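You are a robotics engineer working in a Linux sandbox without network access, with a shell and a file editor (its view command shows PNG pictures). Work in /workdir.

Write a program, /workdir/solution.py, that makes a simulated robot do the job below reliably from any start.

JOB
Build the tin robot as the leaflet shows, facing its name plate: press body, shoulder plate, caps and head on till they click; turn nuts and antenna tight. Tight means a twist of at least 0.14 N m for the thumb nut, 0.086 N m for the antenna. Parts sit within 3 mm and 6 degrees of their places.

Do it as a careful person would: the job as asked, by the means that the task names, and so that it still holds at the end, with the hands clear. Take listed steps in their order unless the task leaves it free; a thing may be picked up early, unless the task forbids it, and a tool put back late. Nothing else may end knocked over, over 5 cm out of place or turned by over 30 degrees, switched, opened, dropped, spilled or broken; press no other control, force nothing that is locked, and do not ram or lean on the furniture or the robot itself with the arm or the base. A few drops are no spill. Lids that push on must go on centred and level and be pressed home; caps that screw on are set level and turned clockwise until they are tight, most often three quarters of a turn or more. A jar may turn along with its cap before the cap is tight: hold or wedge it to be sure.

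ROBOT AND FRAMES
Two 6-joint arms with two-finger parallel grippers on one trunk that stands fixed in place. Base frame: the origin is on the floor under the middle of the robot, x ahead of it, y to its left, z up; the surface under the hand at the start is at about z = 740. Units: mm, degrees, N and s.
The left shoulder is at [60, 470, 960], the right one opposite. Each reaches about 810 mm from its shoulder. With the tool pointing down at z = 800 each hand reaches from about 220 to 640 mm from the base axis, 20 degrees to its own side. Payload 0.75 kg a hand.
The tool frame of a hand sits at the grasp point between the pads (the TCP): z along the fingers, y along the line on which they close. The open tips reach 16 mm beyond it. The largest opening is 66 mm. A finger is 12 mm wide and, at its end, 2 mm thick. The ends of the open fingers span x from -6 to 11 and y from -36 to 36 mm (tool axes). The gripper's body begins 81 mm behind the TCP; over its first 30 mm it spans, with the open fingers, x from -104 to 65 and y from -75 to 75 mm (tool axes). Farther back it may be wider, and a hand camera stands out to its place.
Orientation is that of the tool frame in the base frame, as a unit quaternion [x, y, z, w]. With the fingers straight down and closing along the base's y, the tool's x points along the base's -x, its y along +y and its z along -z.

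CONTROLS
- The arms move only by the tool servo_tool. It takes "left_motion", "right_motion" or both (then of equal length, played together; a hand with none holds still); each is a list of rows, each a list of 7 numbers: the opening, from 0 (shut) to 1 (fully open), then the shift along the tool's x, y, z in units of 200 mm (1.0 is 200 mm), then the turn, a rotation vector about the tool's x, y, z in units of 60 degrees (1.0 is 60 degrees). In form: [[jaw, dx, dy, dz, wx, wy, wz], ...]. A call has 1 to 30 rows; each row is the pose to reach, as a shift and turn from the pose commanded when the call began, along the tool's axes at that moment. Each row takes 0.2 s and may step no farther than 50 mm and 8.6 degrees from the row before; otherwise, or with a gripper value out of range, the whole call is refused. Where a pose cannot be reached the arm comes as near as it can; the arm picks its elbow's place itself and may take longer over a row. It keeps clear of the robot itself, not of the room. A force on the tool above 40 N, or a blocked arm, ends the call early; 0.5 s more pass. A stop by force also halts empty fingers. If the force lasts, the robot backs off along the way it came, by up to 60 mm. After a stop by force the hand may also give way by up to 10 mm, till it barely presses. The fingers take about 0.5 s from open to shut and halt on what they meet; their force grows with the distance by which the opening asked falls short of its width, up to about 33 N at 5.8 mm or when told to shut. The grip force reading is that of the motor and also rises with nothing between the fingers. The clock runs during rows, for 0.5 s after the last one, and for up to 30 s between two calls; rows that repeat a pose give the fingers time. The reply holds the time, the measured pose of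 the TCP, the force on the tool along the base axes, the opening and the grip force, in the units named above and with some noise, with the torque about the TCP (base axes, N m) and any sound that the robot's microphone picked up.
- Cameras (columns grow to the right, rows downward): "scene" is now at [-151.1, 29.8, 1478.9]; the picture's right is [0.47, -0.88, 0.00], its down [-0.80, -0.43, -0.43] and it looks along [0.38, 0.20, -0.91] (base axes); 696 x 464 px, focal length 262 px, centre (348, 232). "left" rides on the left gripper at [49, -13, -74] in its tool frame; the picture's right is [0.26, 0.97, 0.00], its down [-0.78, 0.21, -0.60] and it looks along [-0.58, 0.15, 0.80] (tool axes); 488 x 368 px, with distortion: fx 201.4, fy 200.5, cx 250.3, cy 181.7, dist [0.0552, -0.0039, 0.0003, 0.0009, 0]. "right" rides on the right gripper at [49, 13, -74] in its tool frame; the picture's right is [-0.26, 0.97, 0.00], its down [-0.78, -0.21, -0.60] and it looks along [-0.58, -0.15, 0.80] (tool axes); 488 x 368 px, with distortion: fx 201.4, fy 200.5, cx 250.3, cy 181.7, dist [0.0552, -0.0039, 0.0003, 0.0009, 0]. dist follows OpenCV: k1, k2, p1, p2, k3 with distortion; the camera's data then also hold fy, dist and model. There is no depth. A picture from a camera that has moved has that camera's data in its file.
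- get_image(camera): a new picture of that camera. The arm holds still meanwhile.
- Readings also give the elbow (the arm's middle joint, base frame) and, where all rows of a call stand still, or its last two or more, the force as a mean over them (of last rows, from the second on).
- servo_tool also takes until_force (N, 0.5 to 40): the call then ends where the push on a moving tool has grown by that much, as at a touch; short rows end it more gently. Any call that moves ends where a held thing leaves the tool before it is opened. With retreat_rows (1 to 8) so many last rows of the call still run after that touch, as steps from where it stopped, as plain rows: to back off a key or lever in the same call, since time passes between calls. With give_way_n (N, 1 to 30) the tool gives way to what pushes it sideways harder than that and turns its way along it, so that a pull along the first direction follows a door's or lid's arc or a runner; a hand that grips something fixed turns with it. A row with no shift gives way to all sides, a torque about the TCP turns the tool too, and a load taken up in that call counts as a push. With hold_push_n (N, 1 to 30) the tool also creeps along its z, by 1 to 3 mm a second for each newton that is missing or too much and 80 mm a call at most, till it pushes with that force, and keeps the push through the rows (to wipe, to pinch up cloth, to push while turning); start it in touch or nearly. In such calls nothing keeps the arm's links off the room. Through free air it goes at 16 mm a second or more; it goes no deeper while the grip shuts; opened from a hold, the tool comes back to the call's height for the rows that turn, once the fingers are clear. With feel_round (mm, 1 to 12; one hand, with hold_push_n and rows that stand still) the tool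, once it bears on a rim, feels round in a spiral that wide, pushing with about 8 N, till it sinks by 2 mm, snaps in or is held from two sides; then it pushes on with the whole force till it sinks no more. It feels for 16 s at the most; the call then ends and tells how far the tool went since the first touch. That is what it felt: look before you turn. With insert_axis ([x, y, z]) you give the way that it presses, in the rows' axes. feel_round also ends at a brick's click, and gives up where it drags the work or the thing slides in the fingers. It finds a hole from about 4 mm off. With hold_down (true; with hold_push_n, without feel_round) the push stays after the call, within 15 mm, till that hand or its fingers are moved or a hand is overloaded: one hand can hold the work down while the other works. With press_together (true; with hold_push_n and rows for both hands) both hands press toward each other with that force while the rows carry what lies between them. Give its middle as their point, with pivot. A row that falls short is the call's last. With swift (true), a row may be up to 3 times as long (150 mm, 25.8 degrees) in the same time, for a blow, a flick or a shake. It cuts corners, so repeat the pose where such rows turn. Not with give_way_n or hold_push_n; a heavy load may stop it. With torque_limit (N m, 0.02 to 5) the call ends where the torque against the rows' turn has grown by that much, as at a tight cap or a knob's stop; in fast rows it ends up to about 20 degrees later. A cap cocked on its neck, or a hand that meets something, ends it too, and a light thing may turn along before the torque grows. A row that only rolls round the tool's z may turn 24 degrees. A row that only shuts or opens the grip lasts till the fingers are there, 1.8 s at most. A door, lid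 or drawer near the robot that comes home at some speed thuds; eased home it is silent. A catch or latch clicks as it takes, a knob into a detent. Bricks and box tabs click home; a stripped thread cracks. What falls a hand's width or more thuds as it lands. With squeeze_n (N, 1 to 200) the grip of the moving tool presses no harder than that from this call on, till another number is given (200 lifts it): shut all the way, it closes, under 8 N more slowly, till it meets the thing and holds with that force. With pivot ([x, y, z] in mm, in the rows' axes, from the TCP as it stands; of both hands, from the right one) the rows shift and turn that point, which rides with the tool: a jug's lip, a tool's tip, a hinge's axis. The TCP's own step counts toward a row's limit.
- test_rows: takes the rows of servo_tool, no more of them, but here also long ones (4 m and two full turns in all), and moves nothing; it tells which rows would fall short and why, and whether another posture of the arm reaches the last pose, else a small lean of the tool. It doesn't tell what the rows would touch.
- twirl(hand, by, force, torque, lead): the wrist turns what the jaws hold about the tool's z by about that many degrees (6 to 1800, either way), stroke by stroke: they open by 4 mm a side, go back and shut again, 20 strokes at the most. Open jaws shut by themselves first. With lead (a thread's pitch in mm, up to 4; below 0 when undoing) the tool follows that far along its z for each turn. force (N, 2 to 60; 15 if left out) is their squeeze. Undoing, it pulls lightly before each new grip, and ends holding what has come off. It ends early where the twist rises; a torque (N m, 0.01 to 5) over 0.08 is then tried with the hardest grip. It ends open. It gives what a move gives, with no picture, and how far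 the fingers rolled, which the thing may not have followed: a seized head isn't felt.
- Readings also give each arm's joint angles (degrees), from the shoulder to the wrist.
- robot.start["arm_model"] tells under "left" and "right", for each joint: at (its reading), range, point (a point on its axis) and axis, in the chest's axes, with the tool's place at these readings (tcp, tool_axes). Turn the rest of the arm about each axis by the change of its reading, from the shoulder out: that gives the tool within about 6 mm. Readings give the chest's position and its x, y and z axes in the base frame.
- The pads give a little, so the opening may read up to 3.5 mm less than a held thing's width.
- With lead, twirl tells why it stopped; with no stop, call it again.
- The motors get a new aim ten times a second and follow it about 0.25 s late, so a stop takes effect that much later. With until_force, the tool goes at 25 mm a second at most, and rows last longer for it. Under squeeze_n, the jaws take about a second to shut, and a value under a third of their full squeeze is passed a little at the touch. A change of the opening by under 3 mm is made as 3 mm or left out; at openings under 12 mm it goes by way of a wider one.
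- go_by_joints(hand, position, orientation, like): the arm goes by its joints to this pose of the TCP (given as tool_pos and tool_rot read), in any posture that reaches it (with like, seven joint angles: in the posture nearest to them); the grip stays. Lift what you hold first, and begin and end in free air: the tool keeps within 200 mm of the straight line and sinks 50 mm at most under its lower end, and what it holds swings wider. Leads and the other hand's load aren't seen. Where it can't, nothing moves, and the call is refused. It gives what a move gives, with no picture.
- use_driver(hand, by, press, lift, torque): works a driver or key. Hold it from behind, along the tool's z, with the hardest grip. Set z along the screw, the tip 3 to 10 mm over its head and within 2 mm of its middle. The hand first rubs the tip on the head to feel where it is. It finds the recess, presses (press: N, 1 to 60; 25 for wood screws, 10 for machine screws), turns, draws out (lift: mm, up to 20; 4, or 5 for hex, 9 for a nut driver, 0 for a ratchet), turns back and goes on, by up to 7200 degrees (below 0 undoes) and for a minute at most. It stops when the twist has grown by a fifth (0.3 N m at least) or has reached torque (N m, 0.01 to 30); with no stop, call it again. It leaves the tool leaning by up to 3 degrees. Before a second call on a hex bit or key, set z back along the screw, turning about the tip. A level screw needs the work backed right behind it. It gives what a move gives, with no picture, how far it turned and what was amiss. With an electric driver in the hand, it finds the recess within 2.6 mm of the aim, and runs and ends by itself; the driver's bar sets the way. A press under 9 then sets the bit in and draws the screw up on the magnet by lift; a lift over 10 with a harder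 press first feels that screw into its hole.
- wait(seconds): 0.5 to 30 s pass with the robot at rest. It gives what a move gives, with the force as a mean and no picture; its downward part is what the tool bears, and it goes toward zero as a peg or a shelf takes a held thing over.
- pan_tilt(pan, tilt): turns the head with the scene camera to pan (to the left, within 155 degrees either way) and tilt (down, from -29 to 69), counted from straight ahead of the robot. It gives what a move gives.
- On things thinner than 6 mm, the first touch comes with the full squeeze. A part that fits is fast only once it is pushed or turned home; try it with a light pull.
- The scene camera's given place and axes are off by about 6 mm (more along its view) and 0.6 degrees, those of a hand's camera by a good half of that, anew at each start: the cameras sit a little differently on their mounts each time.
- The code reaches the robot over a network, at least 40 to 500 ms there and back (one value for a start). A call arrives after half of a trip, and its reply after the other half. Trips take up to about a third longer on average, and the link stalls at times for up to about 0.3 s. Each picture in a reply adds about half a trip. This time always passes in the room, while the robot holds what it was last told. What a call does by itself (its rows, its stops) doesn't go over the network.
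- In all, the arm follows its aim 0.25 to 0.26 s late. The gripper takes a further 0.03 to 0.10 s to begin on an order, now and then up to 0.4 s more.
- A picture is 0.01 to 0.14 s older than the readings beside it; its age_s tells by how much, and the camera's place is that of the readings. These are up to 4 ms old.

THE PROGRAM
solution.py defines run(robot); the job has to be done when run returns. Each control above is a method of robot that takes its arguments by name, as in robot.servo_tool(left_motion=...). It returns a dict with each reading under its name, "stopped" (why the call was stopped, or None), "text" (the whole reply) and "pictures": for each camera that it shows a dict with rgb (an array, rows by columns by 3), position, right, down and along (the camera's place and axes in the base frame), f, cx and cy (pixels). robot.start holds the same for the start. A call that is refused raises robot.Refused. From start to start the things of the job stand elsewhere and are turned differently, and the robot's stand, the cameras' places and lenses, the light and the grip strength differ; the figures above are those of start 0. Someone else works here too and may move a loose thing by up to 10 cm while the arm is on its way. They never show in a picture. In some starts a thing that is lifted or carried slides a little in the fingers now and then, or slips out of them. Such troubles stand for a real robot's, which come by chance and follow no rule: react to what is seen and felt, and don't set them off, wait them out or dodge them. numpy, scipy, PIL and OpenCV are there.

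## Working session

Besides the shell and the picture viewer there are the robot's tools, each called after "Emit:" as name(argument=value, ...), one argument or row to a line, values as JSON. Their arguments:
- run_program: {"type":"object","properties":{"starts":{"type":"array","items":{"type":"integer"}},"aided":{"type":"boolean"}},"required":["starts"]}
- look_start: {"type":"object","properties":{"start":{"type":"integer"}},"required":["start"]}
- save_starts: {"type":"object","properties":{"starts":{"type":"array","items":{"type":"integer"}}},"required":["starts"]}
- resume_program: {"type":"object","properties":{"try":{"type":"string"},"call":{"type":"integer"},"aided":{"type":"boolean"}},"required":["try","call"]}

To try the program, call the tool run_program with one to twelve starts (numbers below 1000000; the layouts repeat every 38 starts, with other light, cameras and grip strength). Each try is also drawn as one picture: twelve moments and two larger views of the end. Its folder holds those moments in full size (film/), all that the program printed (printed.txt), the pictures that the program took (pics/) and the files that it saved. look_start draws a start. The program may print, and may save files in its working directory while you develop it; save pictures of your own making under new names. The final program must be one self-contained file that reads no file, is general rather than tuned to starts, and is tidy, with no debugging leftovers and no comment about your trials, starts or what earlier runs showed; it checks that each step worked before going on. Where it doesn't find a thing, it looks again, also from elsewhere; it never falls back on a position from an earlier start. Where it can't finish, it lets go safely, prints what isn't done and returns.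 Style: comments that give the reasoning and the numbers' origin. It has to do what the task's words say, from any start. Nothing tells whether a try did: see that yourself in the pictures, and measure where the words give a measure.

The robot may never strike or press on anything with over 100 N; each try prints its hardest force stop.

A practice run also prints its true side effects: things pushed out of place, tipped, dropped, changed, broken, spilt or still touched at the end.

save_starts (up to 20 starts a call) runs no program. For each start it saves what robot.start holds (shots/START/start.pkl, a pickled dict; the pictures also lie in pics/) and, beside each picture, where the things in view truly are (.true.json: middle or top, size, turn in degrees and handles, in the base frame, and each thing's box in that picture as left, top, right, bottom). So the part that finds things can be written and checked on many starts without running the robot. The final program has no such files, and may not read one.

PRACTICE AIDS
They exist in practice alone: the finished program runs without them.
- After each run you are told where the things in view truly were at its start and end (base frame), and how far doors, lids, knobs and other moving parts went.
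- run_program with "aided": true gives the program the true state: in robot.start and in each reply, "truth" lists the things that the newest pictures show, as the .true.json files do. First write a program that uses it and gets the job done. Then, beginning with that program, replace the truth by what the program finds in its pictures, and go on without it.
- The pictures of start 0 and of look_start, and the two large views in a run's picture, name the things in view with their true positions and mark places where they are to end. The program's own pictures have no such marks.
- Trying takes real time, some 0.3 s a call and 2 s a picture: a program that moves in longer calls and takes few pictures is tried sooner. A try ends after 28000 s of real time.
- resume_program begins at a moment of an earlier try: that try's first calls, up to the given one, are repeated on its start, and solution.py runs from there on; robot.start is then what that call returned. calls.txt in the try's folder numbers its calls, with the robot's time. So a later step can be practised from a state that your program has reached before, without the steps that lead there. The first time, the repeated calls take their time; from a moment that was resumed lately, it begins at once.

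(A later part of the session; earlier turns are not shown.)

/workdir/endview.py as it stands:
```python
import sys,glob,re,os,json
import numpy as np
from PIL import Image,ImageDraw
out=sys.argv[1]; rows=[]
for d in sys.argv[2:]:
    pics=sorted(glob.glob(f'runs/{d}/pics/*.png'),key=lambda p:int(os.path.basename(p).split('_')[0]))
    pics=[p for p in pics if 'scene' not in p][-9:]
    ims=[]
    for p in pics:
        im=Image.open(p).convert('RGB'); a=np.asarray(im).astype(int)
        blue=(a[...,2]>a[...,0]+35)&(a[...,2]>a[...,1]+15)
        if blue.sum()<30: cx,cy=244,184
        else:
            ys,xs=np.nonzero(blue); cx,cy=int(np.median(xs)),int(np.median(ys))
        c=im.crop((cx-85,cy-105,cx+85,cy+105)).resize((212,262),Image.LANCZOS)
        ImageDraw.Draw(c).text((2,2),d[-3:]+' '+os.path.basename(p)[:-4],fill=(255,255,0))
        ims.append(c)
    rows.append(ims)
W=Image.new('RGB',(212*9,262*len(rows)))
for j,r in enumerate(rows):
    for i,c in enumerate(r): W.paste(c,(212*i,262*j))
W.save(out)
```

View /workdir/ev074.png

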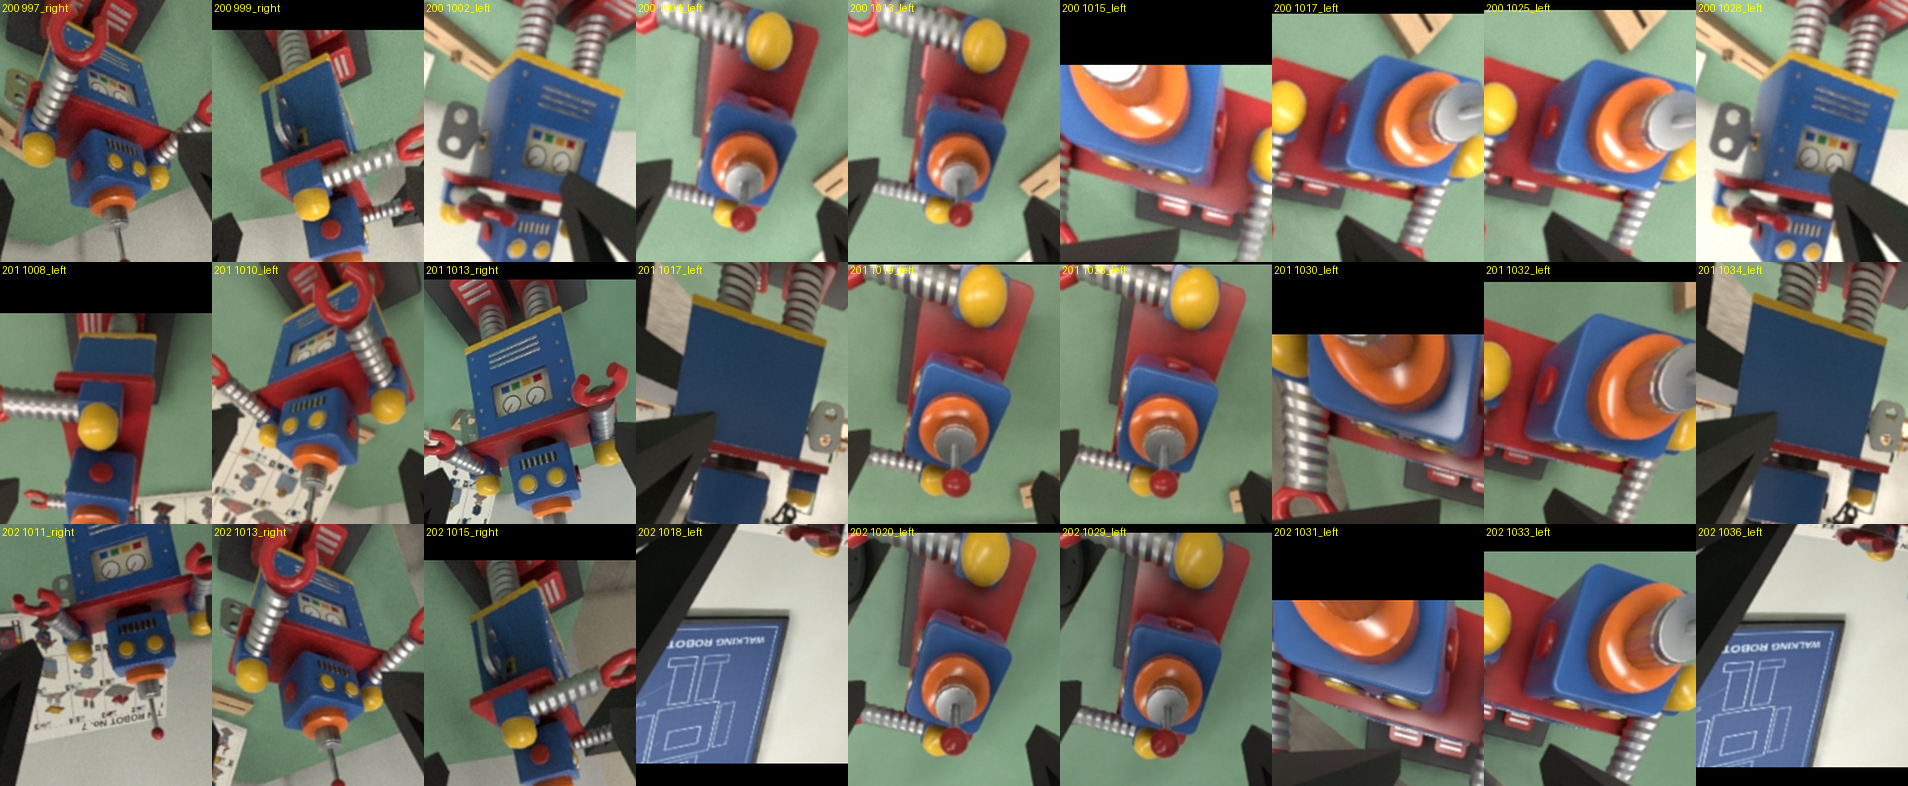

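Emit:
run_program(
  starts=[203,204,205,206,207,208,209],
  aided=false,
)

```text
start 203: the program ran to its end; ended at 2088 s after 996 calls; force stops 0; side effects: none; picture: runs/075_start203/film.png
truly, at the start (base frame, mm): robot stand middle [455.0, -45.0, 790.0], turned 91.0 degrees; robot foot middle [330.0, 108.0, 748.0], turned -13.0 degrees; robot leg middle [616.0, 7.0, 763.0], turned 118.0 degrees; robot foot middle [457.0, 298.0, 748.0], turned -106.0 degrees; robot leg middle [450.0, 91.0, 763.0], turned 52.0 degrees; hip plate middle [346.0, 263.0, 745.0], turned 138.0 degrees; spring motor middle [442.0, 398.0, 757.0], turned -124.0 degrees; chest panel middle [554.0, 291.0, 761.0], turned -81.0 degrees; winding key middle [565.0, 218.0, 763.0], turned -81.0 degrees; robot arm middle [451.0, -481.0, 748.0], turned -44.0 degrees; robot arm middle [464.0, -243.0, 748.0], turned 19.0 degrees; neck ring middle [397.0, -282.0, 745.0], turned -180.0 degrees; crown disc middle [688.0, -158.0, 745.0], turned -32.0 degrees; thumb nut middle [606.0, -111.0, 747.0], turned 7.0 degrees; thumb nut middle [369.0, -59.0, 747.0], turned 150.0 degrees; robot body middle [574.0, 430.0, 768.0], turned -29.0 degrees
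truly, at the end (base frame, mm): robot stand middle [341.0, 227.0, 790.0], turned 80.0 degrees; robot foot middle [343.0, 204.0, 764.0], turned 80.0 degrees; robot leg middle [339.0, 250.0, 795.0], turned -32.0 degrees; robot foot middle [351.0, 247.0, 764.0], turned 80.0 degrees; robot leg middle [332.0, 207.0, 795.0], turned 45.0 degrees; hip plate middle [336.0, 228.0, 823.0], turned 80.0 degrees; winding key middle [339.0, 265.0, 869.0], turned 79.0 degrees; robot arm middle [377.0, 274.0, 909.0], turned 81.0 degrees; robot arm middle [360.0, 172.0, 909.0], turned 80.0 degrees; neck ring middle [336.0, 228.0, 906.0], turned -128.0 degrees; crown disc middle [336.0, 229.0, 955.0], turned 34.0 degrees; robot body middle [336.0, 228.0, 859.0], turned 80.0 degrees; shoulder plate middle [336.0, 228.0, 907.0], turned 80.0 degrees; shoulder cap middle [327.0, 178.0, 925.0], turned -11.0 degrees; shoulder cap middle [344.0, 279.0, 925.0], turned -178.0 degrees; robot head middle [336.0, 229.0, 940.0], turned 82.0 degrees
The robot is built.

start 204: the program ran to its end; ended at 1860 s after 1034 calls; force stops 0; side effects: none; picture: runs/075_start204/film.png
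truly, at the start (base frame, mm): robot stand middle [557.0, -43.0, 790.0], turned 90.0 degrees; robot foot middle [361.0, 42.0, 748.0], turned -75.0 degrees; robot leg middle [413.0, -169.0, 763.0], turned 115.0 degrees; robot foot middle [628.0, 134.0, 748.0], turned -148.0 degrees; robot leg middle [305.0, 186.0, 763.0], turned -43.0 degrees; hip plate middle [362.0, 451.0, 745.0], turned -50.0 degrees; spring motor middle [621.0, 245.0, 757.0], turned -41.0 degrees; chest panel middle [460.0, 280.0, 761.0], turned -76.0 degrees; winding key middle [478.0, 208.0, 763.0], turned -76.0 degrees; robot arm middle [380.0, -502.0, 748.0], turned 128.0 degrees; robot arm middle [499.0, -454.0, 748.0], turned -20.0 degrees; neck ring middle [552.0, -278.0, 745.0], turned 110.0 degrees; crown disc middle [354.0, -95.0, 745.0], turned -11.0 degrees; thumb nut middle [373.0, -11.0, 747.0], turned -140.0 degrees; thumb nut middle [541.0, 146.0, 747.0], turned 20.0 degrees; robot body middle [495.0, 476.0, 768.0], turned 157.0 degrees
truly, at the end (base frame, mm): robot stand middle [372.0, 120.0, 790.0], turned 114.0 degrees; robot foot middle [386.0, 102.0, 764.0], turned 114.0 degrees; robot leg middle [358.0, 138.0, 795.0], turned 94.0 degrees; robot foot middle [368.0, 142.0, 764.0], turned 114.0 degrees; robot leg middle [376.0, 97.0, 795.0], turned -75.0 degrees; hip plate middle [367.0, 118.0, 823.0], turned -66.0 degrees; chest panel middle [386.0, 126.0, 869.0], turned 114.0 degrees; winding key middle [348.0, 149.0, 869.0], turned 116.0 degrees; robot arm middle [419.0, 84.0, 909.0], turned 113.0 degrees; robot arm middle [377.0, 178.0, 909.0], turned 115.0 degrees; neck ring middle [367.0, 117.0, 906.0], turned 89.0 degrees; crown disc middle [367.0, 118.0, 954.0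], turned -63.0 degrees; robot body middle [367.0, 118.0, 859.0], turned 114.0 degrees; shoulder plate middle [367.0, 118.0, 907.0], turned -66.0 degrees; shoulder cap middle [346.0, 164.0, 925.0], turned 4.0 degrees; shoulder cap middle [388.0, 71.0, 925.0], turned -8.0 degrees
The robot is built.

start 205: the program ran to its end; ended at 1740 s after 1013 calls; force stops 0; side effects: none; picture: runs/075_start205/film.png
truly, at the start (base frame, mm): robot stand middle [537.0, 31.0, 790.0], turned 10.0 degrees; robot foot middle [383.0, 148.0, 748.0], turned -103.0 degrees; robot leg middle [620.0, 189.0, 763.0], turned 90.0 degrees; robot foot middle [405.0, 450.0, 748.0], turned 166.0 degrees; robot leg middle [603.0, 257.0, 763.0], turned -163.0 degrees; hip plate middle [399.0, 347.0, 745.0], turned 51.0 degrees; spring motor middle [404.0, 228.0, 757.0], turned 111.0 degrees; chest panel middle [527.0, 228.0, 761.0], turned -88.0 degrees; winding key middle [530.0, 154.0, 763.0], turned -88.0 degrees; robot arm middle [627.0, -286.0, 748.0], turned 88.0 degrees; robot arm middle [472.0, -366.0, 748.0], turned -22.0 degrees; neck ring middle [540.0, -76.0, 745.0], turned -113.0 degrees; crown disc middle [313.0, -349.0, 745.0], turned 18.0 degrees; thumb nut middle [673.0, -135.0, 747.0], turned 35.0 degrees; thumb nut middle [460.0, 480.0, 747.0], turned -78.0 degrees; robot body middle [384.0, -8.0, 768.0], turned 166.0 degrees
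truly, at the end (base frame, mm): robot stand middle [364.0, 211.0, 790.0], turned 87.0 degrees; robot foot middle [370.0, 233.0, 764.0], turned 88.0 degrees; robot leg middle [359.0, 233.0, 795.0], turned 8.0 degrees; robot foot middle [368.0, 189.0, 764.0], turned 87.0 degrees; robot leg middle [357.0, 189.0, 795.0], turned 110.0 degrees; hip plate middle [358.0, 211.0, 823.0], turned -93.0 degrees; winding key middle [356.0, 248.0, 869.0], turned 86.0 degrees; robot arm middle [393.0, 260.0, 909.0], turned 87.0 degrees; robot arm middle [388.0, 159.0, 909.0], turned 88.0 degrees; neck ring middle [357.0, 211.0, 906.0], turned -44.0 degrees; crown disc middle [357.0, 212.0, 954.0], turned 7.0 degrees; robot body middle [358.0, 211.0, 859.0], turned 87.0 degrees; shoulder plate middle [358.0, 211.0, 907.0], turned 87.0 degrees; shoulder cap middle [360.0, 262.0, 925.0], turned 144.0 degrees; shoulder cap middle [355.0, 160.0, 925.0], turned 163.0 degrees; robot head middle [358.0, 212.0, 939.0], turned 89.0 degrees
The robot is built.

start 206: the program ran to its end; ended at 1833 s after 1011 calls; force stops 0; side effects: none; picture: runs/075_start206/film.png
truly, at the start (base frame, mm): robot stand middle [514.0, 8.0, 790.0], turned 4.0 degrees; robot foot middle [584.0, 195.0, 748.0], turned 165.0 degrees; robot leg middle [479.0, -92.0, 763.0], turned -62.0 degrees; robot foot middle [414.0, 238.0, 748.0], turned 107.0 degrees; robot leg middle [571.0, 373.0, 763.0], turned 167.0 degrees; hip plate middle [379.0, 333.0, 745.0], turned 101.0 degrees; spring motor middle [705.0, 397.0, 757.0], turned 93.0 degrees; chest panel middle [494.0, 261.0, 761.0], turned -92.0 degrees; winding key middle [492.0, 187.0, 763.0], turned -92.0 degrees;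 robot arm middle [295.0, -68.0, 748.0], turned -14.0 degrees; robot arm middle [385.0, -224.0, 748.0], turned 94.0 degrees; neck ring middle [398.0, -141.0, 745.0], turned -95.0 degrees; crown disc middle [303.0, 42.0, 745.0], turned -143.0 degrees; thumb nut middle [310.0, 133.0, 747.0], turned -85.0 degrees; thumb nut middle [257.0, 257.0, 747.0], turned -103.0 degrees; robot body middle [452.0, 438.0, 768.0], turned 14.0 degrees
truly, at the end (base frame, mm): robot stand middle [339.0, 209.0, 790.0], turned -47.0 degrees; robot foot middle [350.0, 190.0, 764.0], turned -47.0 degrees; robot leg middle [329.0, 229.0, 795.0], turned 47.0 degrees; robot foot middle [320.0, 221.0, 764.0], turned -47.0 degrees; robot leg middle [359.0, 197.0, 795.0], turned 81.0 degrees; hip plate middle [343.0, 214.0, 823.0], turned 133.0 degrees; chest panel middle [328.0, 200.0, 869.0], turned -47.0 degrees; winding key middle [370.0, 190.0, 869.0], turned -47.0 degrees; robot arm middle [284.0, 228.0, 909.0], turned -47.0 degrees; robot arm middle [354.0, 154.0, 909.0], turned -47.0 degrees; neck ring middle [344.0, 213.0, 906.0], turned -130.0 degrees; crown disc middle [343.0, 213.0, 955.0], turned -138.0 degrees; robot body middle [343.0, 214.0, 859.0], turned -47.0 degrees; shoulder plate middle [343.0, 214.0, 907.0], turned 133.0 degrees; shoulder cap middle [378.0, 177.0, 925.0], turned 171.0 degrees; shoulder cap middle [308.0, 251.0, 925.0], turned -10.0 degrees
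Trouble: the fingers shut to 0.0 mm on the hip.
Trouble: the hip is not where it was.
The robot is built.

start 207: the program ran to its end; ended at 1929 s after 1046 calls; force stops 0; side effects: none; picture: runs/075_start207/film.png
truly, at the start (base frame, mm): robot stand middle [414.0, 0.0, 790.0], turned 157.0 degrees; robot foot middle [386.0, 345.0, 748.0], turned -143.0 degrees; robot leg middle [200.0, 277.0, 763.0], turned -170.0 degrees; robot foot middle [393.0, 477.0, 748.0], turned 23.0 degrees; robot leg middle [395.0, 141.0, 763.0], turned 83.0 degrees; hip plate middle [265.0, 349.0, 745.0], turned 100.0 degrees; spring motor middle [327.0, 198.0, 757.0], turned 157.0 degrees; chest panel middle [496.0, 370.0, 761.0], turned -88.0 degrees; winding key middle [499.0, 296.0, 763.0], turned -88.0 degrees; robot arm middle [318.0, -293.0, 748.0], turned -16.0 degrees; robot arm middle [413.0, -238.0, 748.0], turned 169.0 degrees; neck ring middle [278.0, 112.0, 745.0], turned -173.0 degrees; crown disc middle [251.0, -72.0, 745.0], turned -42.0 degrees; thumb nut middle [327.0, -105.0, 747.0], turned 130.0 degrees; thumb nut middle [442.0, 158.0, 747.0], turned -129.0 degrees; robot body middle [587.0, 360.0, 768.0], turned -96.0 degrees
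truly, at the end (base frame, mm): robot stand middle [347.0, 211.0, 790.0], turned 93.0 degrees; robot foot middle [352.0, 233.0, 764.0], turned 93.0 degrees; robot leg middle [343.0, 190.0, 795.0], turned 101.0 degrees; robot foot middle [355.0, 189.0, 764.0], turned 93.0 degrees; robot leg middle [340.0, 233.0, 795.0], turned 54.0 degrees; hip plate middle [342.0, 211.0, 823.0], turned 93.0 degrees; winding key middle [337.0, 247.0, 869.0], turned 92.0 degrees; robot arm middle [373.0, 264.0, 909.0], turned 92.0 degrees; robot arm middle [378.0, 161.0, 909.0], turned 92.0 degrees; neck ring middle [342.0, 211.0, 906.0], turned 110.0 degrees; crown disc middle [343.0, 211.0, 954.0], turned -70.0 degrees; robot body middle [342.0, 211.0, 859.0], turned 93.0 degrees; shoulder plate middle [342.0, 211.0, 907.0], turned 93.0 degrees; shoulder cap middle [339.0, 262.0, 925.0], turned 51.0 degrees; shoulder cap middle [345.0, 160.0, 925.0], turned -101.0 degrees; robot head middle [342.0, 211.0, 939.0], turned 94.0 degrees
Trouble: the stand is not where it was.
The robot is built.

start 208: the program ran to its end; ended at 890 s after 600 calls; force stops 0; side effects: none; picture: runs/075_start208/film.png
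truly, at the start (base frame, mm): robot stand middle [561.0, 66.0, 790.0], turned -83.0 degrees; robot foot middle [339.0, 163.0, 748.0], turned 14.0 degrees; robot leg middle [453.0, 372.0, 763.0], turned 165.0 degrees; robot foot middle [393.0, 393.0, 748.0], turned -156.0 degrees; robot leg middle [453.0, 230.0, 763.0], turned 172.0 degrees; hip plate middle [539.0, 425.0, 745.0], turned -144.0 degrees; spring motor middle [436.0, 69.0, 757.0], turned 96.0 degrees; chest panel middle [603.0, 296.0, 761.0], turned -91.0 degrees; winding key middle [603.0, 222.0, 763.0], turned -91.0 degrees; robot arm middle [507.0, -244.0, 748.0], turned 67.0 degrees; robot arm middle [392.0, -400.0, 748.0], turned 170.0 degrees; neck ring middle [603.0, -193.0, 745.0], turned 179.0 degrees; crown disc middle [598.0, -353.0, 745.0], turned -173.0 degrees; thumb nut middle [404.0, 249.0, 747.0], turned -171.0 degrees; thumb nut middle [526.0, 286.0, 747.0], turned -38.0 degrees; robot body middle [461.0, -104.0, 768.0], turned -33.0 degrees
truly, at the end (base frame, mm): robot stand middle [379.0, 208.0, 790.0], turned -13.0 degrees; robot foot middle [318.0, -2.0, 748.0], turned -61.0 degrees; robot leg middle [453.0, 372.0, 763.0], turned 165.0 degrees; robot foot middle [393.0, 393.0, 748.0], turned -156.0 degrees; robot leg middle [436.0, 460.0, 763.0], turned -170.0 degrees; hip plate middle [539.0, 425.0, 745.0], turned -144.0 degrees; spring motor middle [381.0, 42.0, 757.0], turned -41.0 degrees; chest panel middle [603.0, 296.0, 761.0], turned -91.0 degrees; winding key middle [603.0, 222.0, 763.0], turned -91.0 degrees; robot arm middle [507.0, -244.0, 748.0], turned 67.0 degrees; robot arm middle [392.0, -400.0, 748.0], turned 170.0 degrees; neck ring middle [603.0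, -193.0, 745.0], turned 179.0 degrees; crown disc middle [598.0, -353.0, 745.0], turned -173.0 degrees; thumb nut middle [508.0, 339.0, 747.0], turned -156.0 degrees; thumb nut middle [526.0, 286.0, 747.0], turned -38.0 degrees; robot body middle [461.0, -104.0, 768.0], turned -33.0 degrees
Trouble: no hand can get at the antenna.
Trouble: no hand can get at the antenna.
Trouble: no hand can get at the antenna.
Trouble: no hand can get at the antenna.
Trouble: no hand can get at the antenna.
Trouble: no hand can get at the antenna.
Trouble: no hand can get at the antenna.
Trouble: no hand can get at the antenna.
Trouble: no hand can get at the antenna.
Giving up, as it failed 9 times over. Not done: foot, foot, leg, leg, hip, nut, nut, body, motor, key, panel, shoulder, arm, arm, cap, cap, ring, head, crown, antenna.

start 209: the program ran to its end; ended at 1869 s after 963 calls; force stops 0; side effects: none; picture: runs/075_start209/film.png
truly, at the start (base frame, mm): robot stand middle [464.0, 100.0, 790.0], turned -90.0 degrees; robot foot middle [289.0, 192.0, 748.0], turned 59.0 degrees; robot leg middle [295.0, 547.0, 763.0], turned -142.0 degrees; robot foot middle [395.0, 236.0, 748.0], turned -149.0 degrees; robot leg middle [451.0, 384.0, 763.0], turned 87.0 degrees; hip plate middle [312.0, 351.0, 745.0], turned -58.0 degrees; spring motor middle [627.0, 468.0, 757.0], turned 79.0 degrees; chest panel middle [598.0, 313.0, 761.0], turned -94.0 degrees; winding key middle [593.0, 240.0, 763.0], turned -94.0 degrees; robot arm middle [631.0, -196.0, 748.0], turned 30.0 degrees; robot arm middle [420.0, -208.0, 748.0], turned 4.0 degrees; neck ring middle [527.0, -288.0, 745.0], turned 3.0 degrees; crown disc middle [321.0, -170.0, 745.0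], turned 45.0 degrees; thumb nut middle [517.0, 401.0, 747.0], turned 121.0 degrees; thumb nut middle [512.0, 230.0, 747.0], turned -88.0 degrees; robot body middle [463.0, 529.0, 768.0], turned 102.0 degrees
truly, at the end (base frame, mm): robot stand middle [412.0, 202.0, 790.0], turned -67.0 degrees; robot foot middle [398.0, 220.0, 764.0], turned -66.0 degrees; robot leg middle [408.0, 224.0, 795.0], turned 107.0 degrees; robot foot middle [415.0, 179.0, 764.0], turned -67.0 degrees; robot leg middle [425.0, 184.0, 795.0], turned 5.0 degrees; hip plate middle [417.0, 204.0, 823.0], turned -67.0 degrees; chest panel middle [397.0, 195.0, 869.0], turned -67.0 degrees; winding key middle [434.0, 172.0, 869.0], turned -69.0 degrees; robot arm middle [406.0, 144.0, 909.0], turned -67.0 degrees; robot arm middle [366.0, 238.0, 909.0], turned -67.0 degrees; neck ring middle [417.0, 204.0, 906.0], turned 25.0 degrees; crown disc middle [417.0, 205.0, 955.0], turned 8.0 degrees; robot body middle [417.0, 204.0, 859.0], turned -67.0 degrees; shoulder plate middle [417.0, 204.0, 907.0], turned 113.0 degrees; shoulder cap middle [397.0, 251.0, 925.0], turned -137.0 degrees; shoulder cap middle [437.0, 157.0, 925.0], turned 22.0 degrees
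The robot is built.
```

```bash
cd /workdir && python endview.py ev075.png 075_start203 075_start204 075_start205 075_start206 075_start207 075_start209
```

```text
(no output)
```

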